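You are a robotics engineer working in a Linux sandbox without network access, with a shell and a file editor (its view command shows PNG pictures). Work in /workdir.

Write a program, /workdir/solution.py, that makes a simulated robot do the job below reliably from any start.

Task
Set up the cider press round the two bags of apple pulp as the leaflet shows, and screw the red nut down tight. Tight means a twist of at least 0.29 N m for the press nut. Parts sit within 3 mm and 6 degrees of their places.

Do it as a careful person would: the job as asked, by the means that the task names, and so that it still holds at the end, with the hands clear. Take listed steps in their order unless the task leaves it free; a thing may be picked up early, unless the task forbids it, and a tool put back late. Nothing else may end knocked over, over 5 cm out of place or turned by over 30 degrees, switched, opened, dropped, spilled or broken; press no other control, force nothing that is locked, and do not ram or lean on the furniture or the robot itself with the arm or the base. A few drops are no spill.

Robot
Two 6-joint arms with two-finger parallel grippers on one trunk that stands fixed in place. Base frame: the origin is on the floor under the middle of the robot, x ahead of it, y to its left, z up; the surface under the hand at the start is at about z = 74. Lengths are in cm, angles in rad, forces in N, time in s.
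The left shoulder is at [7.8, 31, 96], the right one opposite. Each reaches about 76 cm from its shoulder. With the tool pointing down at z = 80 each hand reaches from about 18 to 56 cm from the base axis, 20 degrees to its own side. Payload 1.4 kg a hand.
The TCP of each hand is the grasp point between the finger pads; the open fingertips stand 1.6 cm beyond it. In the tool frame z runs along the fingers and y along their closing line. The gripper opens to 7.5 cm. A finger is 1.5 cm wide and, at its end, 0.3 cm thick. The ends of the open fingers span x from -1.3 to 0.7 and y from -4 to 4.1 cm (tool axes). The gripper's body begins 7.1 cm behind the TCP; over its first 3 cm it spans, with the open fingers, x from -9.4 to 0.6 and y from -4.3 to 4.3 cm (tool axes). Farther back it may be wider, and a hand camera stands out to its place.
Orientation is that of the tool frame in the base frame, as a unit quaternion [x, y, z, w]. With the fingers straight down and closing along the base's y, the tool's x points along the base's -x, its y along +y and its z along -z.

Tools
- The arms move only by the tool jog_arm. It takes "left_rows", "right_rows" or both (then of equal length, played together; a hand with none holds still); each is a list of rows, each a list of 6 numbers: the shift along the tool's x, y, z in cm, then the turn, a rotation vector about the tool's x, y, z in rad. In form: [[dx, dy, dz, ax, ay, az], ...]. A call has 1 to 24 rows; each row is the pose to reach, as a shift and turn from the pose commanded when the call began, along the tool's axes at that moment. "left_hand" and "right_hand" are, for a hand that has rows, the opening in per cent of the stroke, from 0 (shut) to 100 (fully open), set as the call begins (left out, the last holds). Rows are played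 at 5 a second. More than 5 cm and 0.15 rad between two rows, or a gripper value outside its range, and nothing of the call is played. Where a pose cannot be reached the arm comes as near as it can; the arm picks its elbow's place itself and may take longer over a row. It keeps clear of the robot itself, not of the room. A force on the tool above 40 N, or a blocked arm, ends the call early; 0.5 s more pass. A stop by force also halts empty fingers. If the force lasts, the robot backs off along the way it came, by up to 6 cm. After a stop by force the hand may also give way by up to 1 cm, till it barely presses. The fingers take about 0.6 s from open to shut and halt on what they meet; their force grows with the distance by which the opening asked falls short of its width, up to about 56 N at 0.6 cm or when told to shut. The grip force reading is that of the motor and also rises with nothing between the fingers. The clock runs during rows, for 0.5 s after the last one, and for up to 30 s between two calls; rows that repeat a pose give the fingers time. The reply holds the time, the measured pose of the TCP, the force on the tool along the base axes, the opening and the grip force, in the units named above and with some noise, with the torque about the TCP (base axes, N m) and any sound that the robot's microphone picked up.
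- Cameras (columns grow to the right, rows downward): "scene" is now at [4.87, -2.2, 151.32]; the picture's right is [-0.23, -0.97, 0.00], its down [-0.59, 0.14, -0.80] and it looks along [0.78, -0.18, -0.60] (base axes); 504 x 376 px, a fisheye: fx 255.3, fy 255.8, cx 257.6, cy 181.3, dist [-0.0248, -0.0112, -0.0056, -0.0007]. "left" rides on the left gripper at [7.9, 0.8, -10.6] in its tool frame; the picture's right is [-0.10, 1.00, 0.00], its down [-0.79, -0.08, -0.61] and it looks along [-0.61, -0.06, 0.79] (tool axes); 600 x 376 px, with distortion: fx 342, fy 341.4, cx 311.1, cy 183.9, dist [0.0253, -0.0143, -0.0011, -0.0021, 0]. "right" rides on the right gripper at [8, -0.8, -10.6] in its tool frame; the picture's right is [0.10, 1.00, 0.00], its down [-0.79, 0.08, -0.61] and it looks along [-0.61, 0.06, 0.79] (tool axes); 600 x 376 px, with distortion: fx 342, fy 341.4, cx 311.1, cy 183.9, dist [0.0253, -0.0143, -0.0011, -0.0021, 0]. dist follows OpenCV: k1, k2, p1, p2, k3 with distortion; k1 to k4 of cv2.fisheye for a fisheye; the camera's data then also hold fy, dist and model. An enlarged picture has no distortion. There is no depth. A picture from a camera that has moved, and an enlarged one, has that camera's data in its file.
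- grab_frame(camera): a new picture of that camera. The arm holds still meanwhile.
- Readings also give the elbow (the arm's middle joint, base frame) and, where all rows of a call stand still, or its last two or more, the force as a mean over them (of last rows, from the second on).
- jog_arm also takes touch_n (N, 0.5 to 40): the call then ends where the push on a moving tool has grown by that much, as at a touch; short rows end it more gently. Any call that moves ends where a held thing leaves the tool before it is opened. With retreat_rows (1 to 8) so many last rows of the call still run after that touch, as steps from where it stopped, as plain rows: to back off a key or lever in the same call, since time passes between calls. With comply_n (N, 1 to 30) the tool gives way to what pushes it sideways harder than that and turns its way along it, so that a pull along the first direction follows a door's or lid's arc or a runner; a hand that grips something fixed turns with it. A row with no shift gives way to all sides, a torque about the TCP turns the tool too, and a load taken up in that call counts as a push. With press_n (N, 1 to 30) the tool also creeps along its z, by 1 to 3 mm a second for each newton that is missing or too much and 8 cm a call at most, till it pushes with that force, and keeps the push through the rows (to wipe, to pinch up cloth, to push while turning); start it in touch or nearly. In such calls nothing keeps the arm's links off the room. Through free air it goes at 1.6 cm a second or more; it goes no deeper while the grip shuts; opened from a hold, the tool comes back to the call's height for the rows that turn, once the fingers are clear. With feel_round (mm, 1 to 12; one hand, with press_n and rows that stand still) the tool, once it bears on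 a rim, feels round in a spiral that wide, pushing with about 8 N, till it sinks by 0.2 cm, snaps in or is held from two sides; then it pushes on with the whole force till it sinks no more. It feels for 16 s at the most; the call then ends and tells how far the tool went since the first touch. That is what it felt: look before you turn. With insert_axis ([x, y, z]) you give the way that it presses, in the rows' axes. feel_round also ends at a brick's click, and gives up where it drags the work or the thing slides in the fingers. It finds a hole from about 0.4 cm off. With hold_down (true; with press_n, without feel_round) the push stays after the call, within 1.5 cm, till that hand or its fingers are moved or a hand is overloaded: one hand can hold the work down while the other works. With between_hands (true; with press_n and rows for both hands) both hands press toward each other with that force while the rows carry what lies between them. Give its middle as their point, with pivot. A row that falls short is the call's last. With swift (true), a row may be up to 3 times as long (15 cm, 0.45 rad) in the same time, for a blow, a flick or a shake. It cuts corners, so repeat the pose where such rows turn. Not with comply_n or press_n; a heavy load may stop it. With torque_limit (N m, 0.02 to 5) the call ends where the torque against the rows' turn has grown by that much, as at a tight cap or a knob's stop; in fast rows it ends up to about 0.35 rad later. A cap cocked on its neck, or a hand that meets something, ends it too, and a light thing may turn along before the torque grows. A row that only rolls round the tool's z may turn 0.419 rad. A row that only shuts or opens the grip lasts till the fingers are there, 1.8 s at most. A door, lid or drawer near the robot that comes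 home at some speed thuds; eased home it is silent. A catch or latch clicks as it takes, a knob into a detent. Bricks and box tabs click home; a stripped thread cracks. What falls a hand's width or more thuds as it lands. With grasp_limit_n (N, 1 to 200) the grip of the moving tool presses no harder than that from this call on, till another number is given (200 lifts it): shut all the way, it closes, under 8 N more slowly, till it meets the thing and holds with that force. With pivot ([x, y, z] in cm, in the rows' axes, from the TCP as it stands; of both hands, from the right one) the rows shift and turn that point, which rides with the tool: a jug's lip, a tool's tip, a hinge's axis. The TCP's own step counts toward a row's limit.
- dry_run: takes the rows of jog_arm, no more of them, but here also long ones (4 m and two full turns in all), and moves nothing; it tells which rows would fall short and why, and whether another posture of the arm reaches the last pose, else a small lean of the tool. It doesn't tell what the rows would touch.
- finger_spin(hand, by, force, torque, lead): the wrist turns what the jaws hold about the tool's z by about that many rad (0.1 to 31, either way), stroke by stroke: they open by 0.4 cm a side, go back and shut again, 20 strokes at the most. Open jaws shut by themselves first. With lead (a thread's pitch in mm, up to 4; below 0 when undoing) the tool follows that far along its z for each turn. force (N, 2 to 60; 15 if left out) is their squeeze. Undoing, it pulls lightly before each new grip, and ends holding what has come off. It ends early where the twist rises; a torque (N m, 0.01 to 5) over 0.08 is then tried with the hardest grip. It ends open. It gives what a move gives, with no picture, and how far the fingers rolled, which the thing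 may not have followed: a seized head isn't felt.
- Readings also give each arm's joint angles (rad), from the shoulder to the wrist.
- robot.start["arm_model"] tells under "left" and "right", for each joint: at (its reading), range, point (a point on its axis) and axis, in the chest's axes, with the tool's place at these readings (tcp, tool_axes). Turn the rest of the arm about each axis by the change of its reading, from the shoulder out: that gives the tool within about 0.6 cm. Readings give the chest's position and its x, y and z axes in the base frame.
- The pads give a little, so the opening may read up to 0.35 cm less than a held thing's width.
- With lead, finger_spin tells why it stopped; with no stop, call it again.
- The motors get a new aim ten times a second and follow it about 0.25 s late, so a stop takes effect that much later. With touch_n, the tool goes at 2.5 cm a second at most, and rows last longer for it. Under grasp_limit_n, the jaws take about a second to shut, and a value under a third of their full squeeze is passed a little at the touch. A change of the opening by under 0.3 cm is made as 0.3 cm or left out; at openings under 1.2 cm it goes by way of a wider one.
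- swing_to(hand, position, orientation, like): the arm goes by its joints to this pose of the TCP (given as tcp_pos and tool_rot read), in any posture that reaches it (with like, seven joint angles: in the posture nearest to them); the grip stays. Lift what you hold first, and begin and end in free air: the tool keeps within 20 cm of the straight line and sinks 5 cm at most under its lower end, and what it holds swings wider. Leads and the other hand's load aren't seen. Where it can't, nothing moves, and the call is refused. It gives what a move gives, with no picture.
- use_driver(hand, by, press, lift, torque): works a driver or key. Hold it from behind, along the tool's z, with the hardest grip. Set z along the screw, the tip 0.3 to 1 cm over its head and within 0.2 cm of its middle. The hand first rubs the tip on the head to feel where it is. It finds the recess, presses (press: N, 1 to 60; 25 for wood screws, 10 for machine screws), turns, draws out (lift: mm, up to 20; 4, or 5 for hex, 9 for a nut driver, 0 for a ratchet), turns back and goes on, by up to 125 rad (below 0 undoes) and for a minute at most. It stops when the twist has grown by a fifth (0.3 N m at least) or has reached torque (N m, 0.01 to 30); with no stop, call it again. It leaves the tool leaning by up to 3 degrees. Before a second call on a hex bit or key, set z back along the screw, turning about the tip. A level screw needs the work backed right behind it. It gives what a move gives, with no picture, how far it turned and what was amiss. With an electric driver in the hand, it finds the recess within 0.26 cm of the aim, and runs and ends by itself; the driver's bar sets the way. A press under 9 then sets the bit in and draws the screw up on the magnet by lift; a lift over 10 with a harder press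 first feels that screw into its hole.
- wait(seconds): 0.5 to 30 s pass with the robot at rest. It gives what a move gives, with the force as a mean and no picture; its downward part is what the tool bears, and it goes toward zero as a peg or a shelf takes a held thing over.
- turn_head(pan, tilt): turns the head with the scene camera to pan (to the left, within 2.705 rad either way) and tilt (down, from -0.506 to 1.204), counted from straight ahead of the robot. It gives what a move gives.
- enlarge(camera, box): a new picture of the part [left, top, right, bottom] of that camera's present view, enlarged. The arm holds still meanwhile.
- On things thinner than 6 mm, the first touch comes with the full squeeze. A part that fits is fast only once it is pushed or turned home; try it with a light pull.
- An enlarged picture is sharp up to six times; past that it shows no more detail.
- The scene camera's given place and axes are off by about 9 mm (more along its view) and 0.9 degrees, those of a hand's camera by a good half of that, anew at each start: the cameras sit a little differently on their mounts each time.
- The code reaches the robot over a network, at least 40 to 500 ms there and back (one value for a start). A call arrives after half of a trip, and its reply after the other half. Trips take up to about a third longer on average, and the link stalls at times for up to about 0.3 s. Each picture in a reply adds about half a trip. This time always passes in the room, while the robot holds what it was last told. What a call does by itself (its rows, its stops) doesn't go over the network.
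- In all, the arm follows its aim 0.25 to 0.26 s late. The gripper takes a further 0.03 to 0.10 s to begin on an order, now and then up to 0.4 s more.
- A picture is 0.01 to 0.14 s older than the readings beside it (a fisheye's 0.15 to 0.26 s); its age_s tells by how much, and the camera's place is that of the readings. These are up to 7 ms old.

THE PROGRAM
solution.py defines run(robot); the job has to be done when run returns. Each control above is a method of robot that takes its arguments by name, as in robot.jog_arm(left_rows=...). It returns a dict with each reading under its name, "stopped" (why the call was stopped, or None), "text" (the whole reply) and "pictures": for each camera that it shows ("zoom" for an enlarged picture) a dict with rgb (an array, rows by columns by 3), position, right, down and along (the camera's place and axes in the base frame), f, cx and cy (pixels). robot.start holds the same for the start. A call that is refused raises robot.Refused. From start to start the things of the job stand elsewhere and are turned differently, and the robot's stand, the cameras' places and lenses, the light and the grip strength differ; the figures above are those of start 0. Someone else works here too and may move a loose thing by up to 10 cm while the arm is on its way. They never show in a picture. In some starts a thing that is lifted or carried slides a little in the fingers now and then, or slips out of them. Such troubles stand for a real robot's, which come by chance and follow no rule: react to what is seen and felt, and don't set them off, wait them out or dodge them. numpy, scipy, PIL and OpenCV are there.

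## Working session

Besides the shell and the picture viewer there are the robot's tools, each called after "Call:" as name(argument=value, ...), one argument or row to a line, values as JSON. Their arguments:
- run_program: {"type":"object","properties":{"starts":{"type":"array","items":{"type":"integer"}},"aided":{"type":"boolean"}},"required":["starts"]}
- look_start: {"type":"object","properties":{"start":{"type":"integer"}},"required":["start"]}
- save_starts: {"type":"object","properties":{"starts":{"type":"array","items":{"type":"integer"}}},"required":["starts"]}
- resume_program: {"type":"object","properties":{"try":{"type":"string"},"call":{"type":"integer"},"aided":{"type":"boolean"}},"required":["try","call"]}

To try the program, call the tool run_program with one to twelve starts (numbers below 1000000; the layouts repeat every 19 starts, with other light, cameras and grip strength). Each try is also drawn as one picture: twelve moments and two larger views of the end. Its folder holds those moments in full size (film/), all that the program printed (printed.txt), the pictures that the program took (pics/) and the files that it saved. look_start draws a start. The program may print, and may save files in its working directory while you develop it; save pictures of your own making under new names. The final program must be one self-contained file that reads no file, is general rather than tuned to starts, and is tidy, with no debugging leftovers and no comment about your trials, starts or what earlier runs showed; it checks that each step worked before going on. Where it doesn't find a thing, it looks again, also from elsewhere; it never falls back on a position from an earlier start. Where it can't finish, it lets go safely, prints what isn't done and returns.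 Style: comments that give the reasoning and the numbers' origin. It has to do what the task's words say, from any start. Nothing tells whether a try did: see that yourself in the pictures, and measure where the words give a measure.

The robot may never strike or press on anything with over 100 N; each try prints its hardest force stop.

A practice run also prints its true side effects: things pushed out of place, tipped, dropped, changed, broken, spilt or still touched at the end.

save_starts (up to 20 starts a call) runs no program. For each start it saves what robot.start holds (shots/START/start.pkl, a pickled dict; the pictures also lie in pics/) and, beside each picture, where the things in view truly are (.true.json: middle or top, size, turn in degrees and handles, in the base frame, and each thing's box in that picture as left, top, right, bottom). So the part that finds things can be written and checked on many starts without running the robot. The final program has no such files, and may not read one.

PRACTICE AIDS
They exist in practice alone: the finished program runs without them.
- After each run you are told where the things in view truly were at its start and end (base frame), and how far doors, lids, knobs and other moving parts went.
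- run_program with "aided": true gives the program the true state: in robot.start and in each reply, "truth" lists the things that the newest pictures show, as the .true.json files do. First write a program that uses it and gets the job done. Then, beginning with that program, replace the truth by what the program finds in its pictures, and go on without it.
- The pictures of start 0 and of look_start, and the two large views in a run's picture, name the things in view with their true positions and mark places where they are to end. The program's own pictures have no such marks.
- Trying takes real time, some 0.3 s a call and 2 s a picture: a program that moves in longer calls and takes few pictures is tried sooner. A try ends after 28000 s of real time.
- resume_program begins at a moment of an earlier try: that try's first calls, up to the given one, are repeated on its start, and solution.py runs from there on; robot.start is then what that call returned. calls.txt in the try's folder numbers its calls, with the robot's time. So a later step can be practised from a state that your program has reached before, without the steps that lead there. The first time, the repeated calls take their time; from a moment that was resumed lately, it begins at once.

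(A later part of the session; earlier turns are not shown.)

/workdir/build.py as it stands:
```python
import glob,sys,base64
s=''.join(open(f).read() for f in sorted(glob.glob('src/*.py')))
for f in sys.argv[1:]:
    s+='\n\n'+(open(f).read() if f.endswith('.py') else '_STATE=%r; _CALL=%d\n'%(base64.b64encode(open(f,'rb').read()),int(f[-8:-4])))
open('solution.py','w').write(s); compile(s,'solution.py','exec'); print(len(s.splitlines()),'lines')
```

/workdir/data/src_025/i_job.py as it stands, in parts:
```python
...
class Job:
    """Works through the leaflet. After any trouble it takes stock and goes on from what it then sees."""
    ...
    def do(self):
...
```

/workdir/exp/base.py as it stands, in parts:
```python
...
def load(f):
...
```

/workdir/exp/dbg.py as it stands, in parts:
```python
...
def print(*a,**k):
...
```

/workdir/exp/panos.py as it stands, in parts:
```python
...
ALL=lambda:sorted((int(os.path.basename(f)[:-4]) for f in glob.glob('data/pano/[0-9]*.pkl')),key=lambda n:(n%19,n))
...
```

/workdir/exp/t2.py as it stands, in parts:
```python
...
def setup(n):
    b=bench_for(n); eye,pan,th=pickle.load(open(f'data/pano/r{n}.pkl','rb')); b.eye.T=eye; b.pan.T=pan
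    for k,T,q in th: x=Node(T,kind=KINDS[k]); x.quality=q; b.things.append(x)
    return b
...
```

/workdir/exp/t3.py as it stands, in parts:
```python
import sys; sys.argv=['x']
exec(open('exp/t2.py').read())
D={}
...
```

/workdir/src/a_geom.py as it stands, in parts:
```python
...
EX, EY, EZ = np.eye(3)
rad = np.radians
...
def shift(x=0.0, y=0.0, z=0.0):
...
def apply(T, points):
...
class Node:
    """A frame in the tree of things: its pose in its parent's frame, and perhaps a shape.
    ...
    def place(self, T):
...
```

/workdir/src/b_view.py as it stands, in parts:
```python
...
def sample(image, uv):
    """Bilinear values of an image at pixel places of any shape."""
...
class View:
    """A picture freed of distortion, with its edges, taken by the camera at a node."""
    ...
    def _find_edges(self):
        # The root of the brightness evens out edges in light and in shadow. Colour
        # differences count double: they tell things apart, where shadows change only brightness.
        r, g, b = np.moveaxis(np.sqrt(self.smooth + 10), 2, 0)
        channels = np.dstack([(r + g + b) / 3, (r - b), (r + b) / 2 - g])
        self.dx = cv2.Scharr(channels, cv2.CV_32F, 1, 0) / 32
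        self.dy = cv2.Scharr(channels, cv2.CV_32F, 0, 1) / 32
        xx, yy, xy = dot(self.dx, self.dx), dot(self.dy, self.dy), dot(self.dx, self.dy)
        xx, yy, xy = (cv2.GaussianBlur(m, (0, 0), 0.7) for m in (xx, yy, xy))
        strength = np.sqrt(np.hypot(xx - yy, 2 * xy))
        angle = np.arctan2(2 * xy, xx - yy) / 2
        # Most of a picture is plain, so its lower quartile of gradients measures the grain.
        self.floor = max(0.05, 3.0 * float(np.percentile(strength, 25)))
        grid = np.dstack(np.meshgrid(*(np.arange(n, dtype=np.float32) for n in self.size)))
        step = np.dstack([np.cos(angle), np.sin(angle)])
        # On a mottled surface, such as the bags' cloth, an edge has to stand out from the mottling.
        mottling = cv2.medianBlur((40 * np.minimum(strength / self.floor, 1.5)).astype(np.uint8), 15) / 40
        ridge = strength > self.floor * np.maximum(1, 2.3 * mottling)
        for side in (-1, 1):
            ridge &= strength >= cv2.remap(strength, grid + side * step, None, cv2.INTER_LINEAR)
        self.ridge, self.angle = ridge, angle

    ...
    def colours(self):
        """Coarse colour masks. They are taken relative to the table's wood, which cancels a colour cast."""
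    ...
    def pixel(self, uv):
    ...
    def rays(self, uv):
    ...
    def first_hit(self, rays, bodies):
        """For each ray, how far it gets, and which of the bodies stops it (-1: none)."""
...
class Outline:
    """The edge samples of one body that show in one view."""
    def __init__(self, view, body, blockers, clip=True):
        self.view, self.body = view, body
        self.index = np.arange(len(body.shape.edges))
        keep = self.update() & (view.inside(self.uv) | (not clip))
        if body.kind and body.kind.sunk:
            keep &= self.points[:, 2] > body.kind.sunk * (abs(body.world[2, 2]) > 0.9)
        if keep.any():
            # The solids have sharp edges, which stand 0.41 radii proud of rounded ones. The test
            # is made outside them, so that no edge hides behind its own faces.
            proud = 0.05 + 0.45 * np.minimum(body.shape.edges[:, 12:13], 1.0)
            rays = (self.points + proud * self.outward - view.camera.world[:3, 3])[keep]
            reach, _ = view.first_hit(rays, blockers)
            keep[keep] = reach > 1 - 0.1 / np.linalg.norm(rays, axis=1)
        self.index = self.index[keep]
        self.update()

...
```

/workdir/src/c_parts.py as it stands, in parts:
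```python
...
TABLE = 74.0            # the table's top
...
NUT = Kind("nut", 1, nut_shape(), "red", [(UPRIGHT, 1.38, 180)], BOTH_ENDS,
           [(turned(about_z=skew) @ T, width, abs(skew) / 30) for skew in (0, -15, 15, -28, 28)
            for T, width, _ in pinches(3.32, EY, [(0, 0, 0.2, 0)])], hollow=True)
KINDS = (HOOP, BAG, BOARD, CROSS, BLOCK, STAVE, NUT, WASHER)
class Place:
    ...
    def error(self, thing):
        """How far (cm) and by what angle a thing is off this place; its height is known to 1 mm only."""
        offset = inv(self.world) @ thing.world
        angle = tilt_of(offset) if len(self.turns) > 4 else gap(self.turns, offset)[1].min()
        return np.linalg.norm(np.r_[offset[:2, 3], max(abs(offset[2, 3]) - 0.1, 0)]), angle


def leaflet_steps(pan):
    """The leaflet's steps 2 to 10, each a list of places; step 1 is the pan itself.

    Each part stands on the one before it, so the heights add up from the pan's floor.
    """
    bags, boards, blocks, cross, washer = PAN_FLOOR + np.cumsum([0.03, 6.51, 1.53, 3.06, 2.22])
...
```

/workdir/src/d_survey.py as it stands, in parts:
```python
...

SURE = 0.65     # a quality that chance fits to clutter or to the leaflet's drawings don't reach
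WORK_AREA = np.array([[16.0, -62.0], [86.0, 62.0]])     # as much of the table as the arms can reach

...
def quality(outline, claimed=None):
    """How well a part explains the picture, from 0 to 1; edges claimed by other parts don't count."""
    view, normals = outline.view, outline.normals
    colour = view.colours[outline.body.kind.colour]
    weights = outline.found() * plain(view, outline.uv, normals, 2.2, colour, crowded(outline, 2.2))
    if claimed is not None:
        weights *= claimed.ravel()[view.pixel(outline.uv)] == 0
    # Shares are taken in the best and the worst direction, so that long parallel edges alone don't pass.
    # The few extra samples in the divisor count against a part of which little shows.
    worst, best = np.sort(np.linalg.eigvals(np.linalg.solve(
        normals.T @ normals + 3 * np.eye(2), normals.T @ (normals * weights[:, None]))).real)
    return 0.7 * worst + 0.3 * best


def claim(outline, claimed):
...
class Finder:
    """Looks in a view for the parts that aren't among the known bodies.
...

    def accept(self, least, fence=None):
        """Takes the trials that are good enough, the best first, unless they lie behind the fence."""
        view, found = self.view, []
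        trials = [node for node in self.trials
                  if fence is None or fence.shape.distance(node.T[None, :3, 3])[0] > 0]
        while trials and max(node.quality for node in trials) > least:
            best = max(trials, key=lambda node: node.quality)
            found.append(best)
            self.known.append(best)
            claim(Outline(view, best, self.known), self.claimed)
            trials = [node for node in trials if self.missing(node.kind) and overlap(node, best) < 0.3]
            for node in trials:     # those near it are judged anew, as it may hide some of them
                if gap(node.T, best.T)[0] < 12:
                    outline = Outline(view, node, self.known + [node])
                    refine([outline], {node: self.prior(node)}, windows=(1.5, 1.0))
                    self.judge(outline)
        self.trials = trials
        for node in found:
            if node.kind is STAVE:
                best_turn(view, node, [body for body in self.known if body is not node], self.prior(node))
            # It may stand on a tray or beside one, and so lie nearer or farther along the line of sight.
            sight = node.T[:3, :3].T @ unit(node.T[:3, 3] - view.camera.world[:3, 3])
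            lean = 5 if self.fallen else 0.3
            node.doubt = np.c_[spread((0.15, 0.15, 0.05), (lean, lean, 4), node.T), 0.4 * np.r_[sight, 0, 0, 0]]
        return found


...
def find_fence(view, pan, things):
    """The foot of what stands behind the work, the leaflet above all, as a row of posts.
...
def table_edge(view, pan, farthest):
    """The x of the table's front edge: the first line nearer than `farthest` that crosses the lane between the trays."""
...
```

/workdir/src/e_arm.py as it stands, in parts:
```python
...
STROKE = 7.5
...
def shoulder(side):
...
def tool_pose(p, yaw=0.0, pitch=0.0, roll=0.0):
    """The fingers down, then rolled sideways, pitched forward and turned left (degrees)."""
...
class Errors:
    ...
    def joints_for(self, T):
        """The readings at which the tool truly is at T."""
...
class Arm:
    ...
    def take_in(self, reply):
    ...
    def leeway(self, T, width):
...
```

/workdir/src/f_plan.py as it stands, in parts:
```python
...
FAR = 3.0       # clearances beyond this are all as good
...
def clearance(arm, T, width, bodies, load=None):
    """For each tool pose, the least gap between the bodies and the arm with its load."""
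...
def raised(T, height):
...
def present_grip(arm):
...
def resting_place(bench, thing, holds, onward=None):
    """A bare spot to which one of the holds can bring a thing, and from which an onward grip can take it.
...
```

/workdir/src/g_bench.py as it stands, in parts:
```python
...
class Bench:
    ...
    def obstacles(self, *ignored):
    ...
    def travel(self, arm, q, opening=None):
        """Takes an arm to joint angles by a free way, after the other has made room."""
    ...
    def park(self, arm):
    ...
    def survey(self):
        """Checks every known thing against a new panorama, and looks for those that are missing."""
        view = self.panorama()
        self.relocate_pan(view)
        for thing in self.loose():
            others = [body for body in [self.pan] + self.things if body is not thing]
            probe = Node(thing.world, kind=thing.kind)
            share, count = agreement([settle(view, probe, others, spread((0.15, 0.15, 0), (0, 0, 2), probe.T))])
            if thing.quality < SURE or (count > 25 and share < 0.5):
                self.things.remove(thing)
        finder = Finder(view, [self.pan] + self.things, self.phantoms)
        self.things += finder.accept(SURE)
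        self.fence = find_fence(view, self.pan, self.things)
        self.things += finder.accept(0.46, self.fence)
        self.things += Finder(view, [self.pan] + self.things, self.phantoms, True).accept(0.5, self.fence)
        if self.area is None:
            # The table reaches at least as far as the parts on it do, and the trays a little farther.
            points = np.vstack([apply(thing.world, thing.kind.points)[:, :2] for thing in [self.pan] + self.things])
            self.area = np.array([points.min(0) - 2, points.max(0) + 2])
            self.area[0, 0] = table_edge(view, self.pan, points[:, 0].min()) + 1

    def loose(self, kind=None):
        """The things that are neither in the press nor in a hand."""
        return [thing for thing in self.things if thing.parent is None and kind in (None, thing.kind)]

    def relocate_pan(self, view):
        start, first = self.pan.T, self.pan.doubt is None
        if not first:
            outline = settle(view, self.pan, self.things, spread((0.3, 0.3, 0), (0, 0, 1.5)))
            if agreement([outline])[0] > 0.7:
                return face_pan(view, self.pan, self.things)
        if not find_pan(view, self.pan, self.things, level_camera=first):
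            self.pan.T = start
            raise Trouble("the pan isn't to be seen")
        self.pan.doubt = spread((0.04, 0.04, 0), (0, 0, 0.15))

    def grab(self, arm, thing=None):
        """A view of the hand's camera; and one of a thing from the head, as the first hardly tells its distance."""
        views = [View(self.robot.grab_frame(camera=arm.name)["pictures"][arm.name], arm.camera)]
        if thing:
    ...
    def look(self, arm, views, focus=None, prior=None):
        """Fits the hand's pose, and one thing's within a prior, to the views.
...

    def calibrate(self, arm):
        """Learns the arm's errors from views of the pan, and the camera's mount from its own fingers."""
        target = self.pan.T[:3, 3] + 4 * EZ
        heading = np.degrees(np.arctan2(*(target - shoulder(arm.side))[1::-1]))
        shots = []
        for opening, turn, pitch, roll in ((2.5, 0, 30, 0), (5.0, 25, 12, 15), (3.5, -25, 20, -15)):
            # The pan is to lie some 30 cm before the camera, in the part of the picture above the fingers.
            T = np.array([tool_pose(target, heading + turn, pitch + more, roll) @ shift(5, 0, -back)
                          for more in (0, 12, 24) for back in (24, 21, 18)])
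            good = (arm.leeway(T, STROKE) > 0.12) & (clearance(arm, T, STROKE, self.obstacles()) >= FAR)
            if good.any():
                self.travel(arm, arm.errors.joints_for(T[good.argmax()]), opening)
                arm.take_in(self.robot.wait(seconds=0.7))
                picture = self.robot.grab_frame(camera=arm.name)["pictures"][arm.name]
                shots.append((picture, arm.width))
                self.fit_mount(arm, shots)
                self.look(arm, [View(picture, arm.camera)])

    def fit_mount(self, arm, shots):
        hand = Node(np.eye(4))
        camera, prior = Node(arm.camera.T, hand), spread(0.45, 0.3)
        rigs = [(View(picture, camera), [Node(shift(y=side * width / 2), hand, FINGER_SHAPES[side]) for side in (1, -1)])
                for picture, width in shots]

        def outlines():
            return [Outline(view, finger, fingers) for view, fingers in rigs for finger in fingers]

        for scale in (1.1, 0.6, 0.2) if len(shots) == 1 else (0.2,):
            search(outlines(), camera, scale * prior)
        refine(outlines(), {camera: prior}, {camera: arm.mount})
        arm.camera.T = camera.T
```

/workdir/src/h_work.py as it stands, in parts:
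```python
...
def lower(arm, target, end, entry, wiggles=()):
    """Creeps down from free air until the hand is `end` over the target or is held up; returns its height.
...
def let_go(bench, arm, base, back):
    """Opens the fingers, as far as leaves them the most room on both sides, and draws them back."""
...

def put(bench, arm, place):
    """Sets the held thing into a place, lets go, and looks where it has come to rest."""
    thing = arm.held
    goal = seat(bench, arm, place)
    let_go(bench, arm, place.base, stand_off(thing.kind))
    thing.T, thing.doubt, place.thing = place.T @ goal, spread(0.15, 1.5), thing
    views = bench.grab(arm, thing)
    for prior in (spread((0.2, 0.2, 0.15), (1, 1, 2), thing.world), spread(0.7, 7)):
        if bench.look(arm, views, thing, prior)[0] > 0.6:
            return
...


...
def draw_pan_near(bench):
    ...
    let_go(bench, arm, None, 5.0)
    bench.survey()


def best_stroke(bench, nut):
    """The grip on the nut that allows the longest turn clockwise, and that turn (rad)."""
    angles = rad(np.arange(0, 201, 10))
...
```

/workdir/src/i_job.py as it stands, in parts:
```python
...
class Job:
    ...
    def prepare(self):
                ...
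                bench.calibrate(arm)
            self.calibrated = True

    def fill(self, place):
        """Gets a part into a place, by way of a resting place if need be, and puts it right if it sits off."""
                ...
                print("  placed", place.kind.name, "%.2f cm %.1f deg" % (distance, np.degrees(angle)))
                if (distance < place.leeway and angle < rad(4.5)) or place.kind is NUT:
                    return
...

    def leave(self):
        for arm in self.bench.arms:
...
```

```bash
cd /workdir && export OMP_NUM_THREADS=1 OPENBLAS_NUM_THREADS=1 && cat > exp/t4.py <<'E'
import sys; sys.argv=['x']
exec(open('exp/t2.py').read())
def feats(v,x,B):
    o=Outline(v,x,B); s=o.silhouette; n=o.normals[s]; uv=o.uv[s]
    if s.sum()<6: return [0]*6
    rt=np.sqrt(v.smooth+10); r,g,b=np.moveaxis(rt,2,0); ch=np.dstack([(r+g+b)/3,r-b,(r+b)/2-g])
    step=np.linalg.norm(sample(ch,uv+3.5*n)-sample(ch,uv-3.5*n),axis=1)
    # interior
    lo,hi=o.uv.min(0),o.uv.max(0); G=np.stack(np.meshgrid(np.arange(lo[0],hi[0],2),np.arange(lo[1],hi[1],2)),-1).reshape(-1,2)
    hit=v.first_hit(v.rays(G),B)[1]==B.index(x); G=G[hit]
    d=np.linalg.norm(G[:,None]-o.uv[None],axis=-1).min(1); G=G[d>4]
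    dens=cv2.dilate(v.ridge.astype(np.uint8),np.ones((3,3))).ravel()[v.pixel(G)].mean() if len(G) else 0
    col=v.colours[x.kind.colour][v.pixel(G)].mean() if len(G) else 1
    return [*np.percentile(step,[25,50,75]),np.minimum(step/1.0,1).mean(),dens,col]
R=[]
for n in ALL():
    if not os.path.exists(f'data/pano/r{n}.pkl'): continue
    b=setup(n); v=b.view; B=[b.pan]+b.things
    if n in (19,1,22,23,44,26,33,34,27,40,42,6):
      for x in b.things: R.append((n,1,x.kind.name,x.T[:2,3],x.quality,*feats(v,x,B)))
    for f in (0,1):
        if os.path.exists(f'data/pano/g{n}_{f}.pkl'):
            for k,T,q in pickle.load(open(f'data/pano/g{n}_{f}.pkl','rb')):
                if q>.42: x=Node(T,kind=KINDS[k]); R.append((n,-f,x.kind.name,T[:2,3],q,*feats(v,x,B+[x])))
pickle.dump(R,open('data/feats.pkl','wb'))
for kd in KINDS:
    for lab in (1,0,-1):
        A=np.array([r[4:] for r in R if r[1]==lab and r[2]==kd.name])
        if len(A): print(kd.name,lab,len(A),*[np.percentile(A[:,j],[0,10,50,90,100]).round(2) for j in (0,2,4,5,6)])
E
python3 exp/t4.py
```

```text
hoop 1 12 [0.56 0.82 0.86 0.88 0.9 ] [1.52 1.55 1.73 1.85 1.91] [0.89 0.9  0.91 0.92 0.92] [0.   0.01 0.02 0.04 0.04] [0.43 0.91 1.   1.   1.  ]
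bag 1 24 [0.55 0.68 0.81 0.88 0.88] [1.98 2.07 2.76 3.42 4.1 ] [0.88 0.92 0.99 1.   1.  ] [0.03 0.05 0.08 0.1  0.12] [0.82 0.95 1.   1.   1.  ]
bag 0 55 [0.42 0.43 0.46 0.5  0.61] [0.16 0.31 0.73 1.05 1.56] [0.23 0.45 0.67 0.74 0.85] [0.08 0.13 0.21 0.42 0.47] [0.62 0.77 0.98 1.   1.  ]
bag -1 222 [0.42 0.43 0.49 0.57 0.7 ] [0.14 0.45 0.81 1.57 3.52] [0.29 0.51 0.68 0.78 0.91] [0.01 0.15 0.28 0.44 0.49] [0.63 0.75 0.98 1.   1.  ]
half board 1 24 [0.75 0.76 0.81 0.86 0.89] [1.99 2.5  3.1  3.57 3.9 ] [0.91 0.91 0.95 0.98 0.99] [0.   0.01 0.02 0.04 0.06] [0.97 1.   1.   1.   1.  ]
half board -1 5 [0.42 0.42 0.43 0.44 0.45] [0.83 0.91 1.45 1.89 2.16] [0.63 0.63 0.69 0.8  0.86] [0.29 0.31 0.35 0.45 0.5 ] [0.91 0.94 0.99 1.   1.  ]
drilled block 1 12 [0.81 0.85 0.88 0.89 0.91] [3.59 3.6  3.86 4.19 4.22] [1. 1. 1. 1. 1.] [0.   0.   0.01 0.02 0.05] [1. 1. 1. 1. 1.]
drilled block 0 11 [0.42 0.43 0.44 0.47 0.52] [0.16 0.19 0.29 1.14 1.42] [0.37 0.41 0.46 0.67 0.71] [0.02 0.04 0.28 0.33 0.35] [0.98 1.   1.   1.   1.  ]
drilled block -1 85 [0.42 0.43 0.46 0.54 0.64] [0.09 0.23 0.62 1.54 3.31] [0.32 0.42 0.61 0.77 0.86] [0.   0.05 0.27 0.39 0.55] [0.86 0.95 1.   1.   1.  ]
block 1 24 [0.77 0.81 0.87 0.9  0.91] [4.24 4.47 4.84 5.1  5.28] [1. 1. 1. 1. 1.] [0.   0.   0.   0.03 0.05] [1. 1. 1. 1. 1.]
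block 0 18 [0.42 0.42 0.46 0.57 0.62] [0.14 0.35 0.48 0.68 4.23] [0.35 0.39 0.52 0.59 0.85] [0.   0.   0.02 0.26 0.45] [0.72 0.82 1.   1.   1.  ]
block -1 47 [0.42 0.44 0.49 0.62 0.67] [0.15 0.38 0.54 1.1  4.86] [0.33 0.41 0.57 0.78 0.94] [0.   0.   0.05 0.34 0.55] [0.71 0.76 1.   1.   1.  ]
stave 1 120 [0.49 0.73 0.82 0.87 0.89] [1.18 2.12 4.98 5.56 6.15] [0.84 0.98 1.   1.   1.  ] [0.   0.   0.03 0.06 0.1 ] [0.94 0.96 1.   1.   1.  ]
stave 0 3 [0.45 0.46 0.52 0.6  0.62] [0.58 0.58 0.6  3.21 3.87] [0.55 0.55 0.56 0.85 0.92] [0.02 0.03 0.08 0.08 0.09] [1. 1. 1. 1. 1.]
stave -1 58 [0.42 0.43 0.49 0.61 0.67] [0.1  0.26 0.68 3.07 4.22] [0.23 0.44 0.6  0.81 0.95] [0.   0.   0.11 0.42 0.51] [0.53 0.81 1.   1.   1.  ]
nut 1 12 [0.76 0.77 0.79 0.81 0.82] [5.44 5.68 6.36 7.09 7.19] [0.99 0.99 1.   1.   1.  ] [0.   0.   0.02 0.03 0.04] [0.96 0.97 0.98 1.   1.  ]
washer 1 12 [0.84 0.84 0.86 0.89 0.9 ] [2.36 2.91 3.35 3.71 3.88] [0.97 0.98 0.99 1.   1.  ] [0. 0. 0. 0. 0.] [1. 1. 1. 1. 1.]
washer -1 1 [0.46 0.46 0.46 0.46 0.46] [1.38 1.38 1.38 1.38 1.38] [0.76 0.76 0.76 0.76 0.76] [0.42 0.42 0.42 0.42 0.42] [0.86 0.86 0.86 0.86 0.86]
```

```bash
cd /workdir && export OMP_NUM_THREADS=1 OPENBLAS_NUM_THREADS=1 && python3 - <<'E'
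import sys; sys.path.insert(0,'exp'); from ed import *
sub('b','''        channels = np.dstack([(r + g + b) / 3, (r - b), (r + b) / 2 - g])
        self.dx = cv2.Scharr(channels, cv2.CV_32F, 1, 0) / 32
        self.dy = cv2.Scharr(channels, cv2.CV_32F, 0, 1) / 32''','''        self.channels = np.dstack([(r + g + b) / 3, (r - b), (r + b) / 2 - g])
        self.dx = cv2.Scharr(self.channels, cv2.CV_32F, 1, 0) / 32
        self.dy = cv2.Scharr(self.channels, cv2.CV_32F, 0, 1) / 32''')
sub('d','''    return 0.7 * worst + 0.3 * best

''','''    fit = 0.7 * worst + 0.3 * best
    return fit * distinctness(outline) if fit > 0.3 else 0.7 * fit


def distinctness(outline):
    """A part differs from what is behind it, unlike a plank; and its faces are blank, unlike the leaflet."""
    view, uv, normals = outline.view, outline.uv, outline.normals
    step = np.linalg.norm(sample(view.channels, uv + 3.5 * normals) - sample(view.channels, uv - 3.5 * normals), axis=1)
    contrast = np.minimum(step, 1)[outline.silhouette].sum() / max(outline.silhouette.sum(), 1)
    inner = uv[::2, None] + np.linspace(0.2, 0.8, 4)[:, None] * (np.roll(uv, len(uv) // 3, 0) - uv)[::2, None]
    inner = inner.reshape(-1, 2)
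    inner = inner[np.linalg.norm(inner[:, None] - uv, axis=-1).min(1) > 4]
    inner = inner[view.first_hit(view.rays(inner), outline.blockers)[1] == outline.blockers.index(outline.body)]
    marked = view.ridge.ravel()[view.pixel(inner[:, None] + np.indices((3, 3)).reshape(2, -1).T - 1)].any(1)
    return contrast * (1 - 2 * np.clip(marked.sum() / (len(marked) + 5) - 0.1, 0, 0.4))

''')
sub('b','self.view, self.body = view, body\n','self.view, self.body, self.blockers = view, body, blockers\n')
sub('d','''    def accept(self, least, fence=None):
        """Takes the trials that are good enough, the best first, unless they lie behind the fence."""
        view, found = self.view, []
        trials = [node for node in self.trials
                  if fence is None or fence.shape.distance(node.T[None, :3, 3])[0] > 0]''','''    def accept(self, least, plausible=lambda node: True):
        """Takes the trials that are good enough, the best first."""
        view, found = self.view, []
        trials = list(filter(plausible, self.trials))''')
cut('g','''        self.fence = find_fence''','    def loose','''        self.fence = find_fence(view, self.pan, self.things)
        if self.area is None:
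            # The table reaches at least as far as the parts on it do, and the trays a little farther.
            points = np.vstack([apply(thing.world, thing.kind.points)[:, :2] for thing in [self.pan] + self.things])
            self.area = np.array([points.min(0) - 2, points.max(0) + 2])
            self.area[0, 0] = table_edge(view, self.pan, points[:, 0].min()) + 1
        self.things += finder.accept(LIKELY, self.on_table)
        self.things += Finder(view, [self.pan] + self.things, self.phantoms, True).accept(LIKELY, self.on_table)

    def on_table(self, thing):
        return thing.T[0, 3] > self.area[0, 0] - 3 and self.fence.shape.distance(thing.T[None, :3, 3])[0] > 0

    def complete(self):
        return len(self.things) == sum(kind.count for kind in KINDS)

    def hunt(self):
        """Looks from the hands' cameras, at each tray and before and behind the pan, for what the head doesn't see."""
        for (ahead, aside, turn), arm in itertools.product(((0, 30, -30), (0, 38, 30), (16, 8, 0), (-10, 8, 0)), self.arms):
            if self.complete() or any(arm.held for arm in self.arms):
                break
            picture = self.peer(arm, self.pan.T[:3, 3] + [ahead, aside * arm.side, 3], STROKE, turn * arm.side, 0, 0)
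            view = picture and View(picture, arm.camera)
            if view and self.look(arm, [view])[1] > 0.55:
                for fallen in (False, True):
                    self.things += Finder(view, [self.pan] + self.things, self.phantoms, fallen).accept(SURE, self.on_table)

''')
cut('g','    def calibrate(self, arm):','    def fit_mount','''    def peer(self, arm, target, opening, turn, pitch, roll):
        """A picture of a point from the hand's camera, at about these angles; None where the arm can't get there."""
        heading = np.degrees(np.arctan2(*(target - shoulder(arm.side))[1::-1]))
        # The point is to lie some 30 cm before the camera, in the part of the picture above the fingers.
        T = np.array([tool_pose(target, heading + turn, pitch + more, roll) @ shift(5, 0, -back)
                      for more in (0, 12, 24, 36) for back in (24, 21, 18)])
        good = (arm.leeway(T, STROKE) > 0.12) & (clearance(arm, T, STROKE, self.obstacles()) >= FAR)
        if not good.any():
            return None
        self.travel(arm, arm.errors.joints_for(T[good.argmax()]), opening)
        arm.take_in(self.robot.wait(seconds=0.7))
        return self.robot.grab_frame(camera=arm.name)["pictures"][arm.name]

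    def calibrate(self, arm):
        """Learns the arm's errors from views of the pan, and the camera's mount from its own fingers."""
        shots = []
        for opening_and_angles in ((2.5, 0, 30, 0), (5.0, 25, 12, 15), (3.5, -25, 20, -15)):
            picture = self.peer(arm, self.pan.T[:3, 3] + 4 * EZ, *opening_and_angles)
            if picture:
                shots.append((picture, arm.width))
                self.fit_mount(arm, shots)
                self.look(arm, [View(picture, arm.camera)])

''')
sub('d','''SURE = 0.65     # a quality that chance fits to clutter or to the leaflet's drawings don't reach
''','''SURE = 0.6      # a quality that chance fits to clutter or to the leaflet's drawings don't reach
LIKELY = 0.44   # and one that they seldom do
''')
sub('i','''            self.calibrated = True
''','''            self.calibrated = True
        bench.hunt()    # a part that isn't known would be run into
''')
sub('i','''        bench.survey()

    def prepare''','''        bench.survey()
        if self.calibrated:
            bench.hunt()

    def prepare''')
cut('i','    def leave(self):',None,'''    def leave(self, arm):
        """Empties a hand and takes it out of the way."""
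        bench = self.bench
        if arm.held:
            spot = resting_place(bench, arm.held, [present_grip(arm)])[2]
            if spot:
                put(bench, arm, spot)
            else:
                set_down(bench, arm)
        bench.park(arm)

    def undone(self):
        kinds = [place.kind.name for step in self.steps for place in step if not place.filled()]
        return [f"{kinds.count(name)} x {name} not in place" for name in dict.fromkeys(kinds)] \\
            + ["the nut isn't tight"] * (not self.tight)


def run(robot):
    job = Job(robot)
    try:
        job.do()
    except (Trouble, robot.Refused) as trouble:
        print(f"Giving up: {trouble}")
    for arm in sorted(job.bench.arms, key=lambda arm: arm.held is None):
        try:
            job.leave(arm)
        except (Trouble, robot.Refused) as trouble:
            print(f"Trouble: {trouble}")
            if arm.held:
                set_down(job.bench, arm)
    print("Not done: " + "; ".join(job.undone()) if job.undone() else "The press is set up and the nut is tight.")
''')
sub('h','''def put(bench, arm, place):''','''def set_down(bench, arm):
    """Lowers the held thing onto whatever is under it, and lets go; the last resort."""
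    height = apply(arm.held.world, arm.held.kind.points)[:, 2].min() - TABLE
    try:
        lower(arm, raised(arm.hand.T, -height), -0.7, -np.inf)
        let_go(bench, arm, None, 5.0)
    except (Trouble, bench.robot.Refused) as trouble:
        print(f"Trouble: {trouble}")


def put(bench, arm, place):''')
sub('c','''        return np.linalg.norm(np.r_[offset[:2, 3], max(abs(offset[2, 3]) - 0.1, 0)]), angle
''','''        return np.linalg.norm(np.r_[offset[:2, 3], max(abs(offset[2, 3]) - 0.1, 0)]), angle

    def filled(self):
        if self.thing is None or self.kind is NUT:      # the nut has a way to go yet
            return self.thing is not None
        distance, angle = self.error(self.thing)
        return distance < self.leeway and angle < rad(4.5)
''')
sub('i','''                if (distance < place.leeway and angle < rad(4.5)) or place.kind is NUT:''','''                if place.filled():''')
E
python3 build.py exp/dbg.py; (python3 exp/panos.py 0 2 19 1 22 23 44 26 33 34 > /tmp/p0.txt 2>&1 & python3 exp/panos.py 1 2 19 1 22 23 44 26 33 34 > /tmp/p1.txt 2>&1; wait); cat /tmp/p0.txt /tmp/p1.txt | sort -n | tr -d "'"
```

```text
2472 lines
0 19 20 GHOSTS [(0.56, sta, 23, -48, ), (0.47, sta, 23, -48, L), (0.44, bag, 20, -56, L)] 129s minq 0.67 []
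1 1 20 GHOSTS [(0.52, bag, 35, 64, L), (0.47, bag, 23, 56, L), (0.43, sta, 29, 21, L)] 129s minq 0.49 [(stave, 50, 32, 0.49, )]
3 22 20 GHOSTS [] 114s minq 0.69 []
4 23 20 GHOSTS [] 112s minq 0.62 []
6 44 20 GHOSTS [(0.46, dri, 63, 6, L)] 114s minq 0.63 []
7 26 20 GHOSTS [] 118s minq 0.58 [(stave, 47, 9, 0.58, )]
14 33 20 GHOSTS [] 112s minq 0.51 [(bag, 49, 38, 0.51, )]
15 34 20 GHOSTS [(0.42, blo, 77, -28, LF)] 125s minq 0.65 [(stave, 33, 35, 0.68, LYING)]
```

```bash
cd /workdir && python3 - <<'E'
import sys; sys.path.insert(0,'exp'); from ed import *
sub('g','''        return thing.T[0, 3] > self.area[0, 0] - 3 and self.fence.shape.distance(thing.T[None, :3, 3])[0] > 0''',
'''        x, y = thing.T[:2, 3]
        return x > self.area[0, 0] - 3 and self.area[0, 1] - 12 < y < self.area[1, 1] + 12 \\
            and self.fence.shape.distance(thing.T[None, :3, 3])[0] > 0''')
E
python3 build.py exp/dbg.py; cp -r src data/src_028; python3 -m pyflakes solution.py 2>/dev/null | head
```

```text
2474 lines
```

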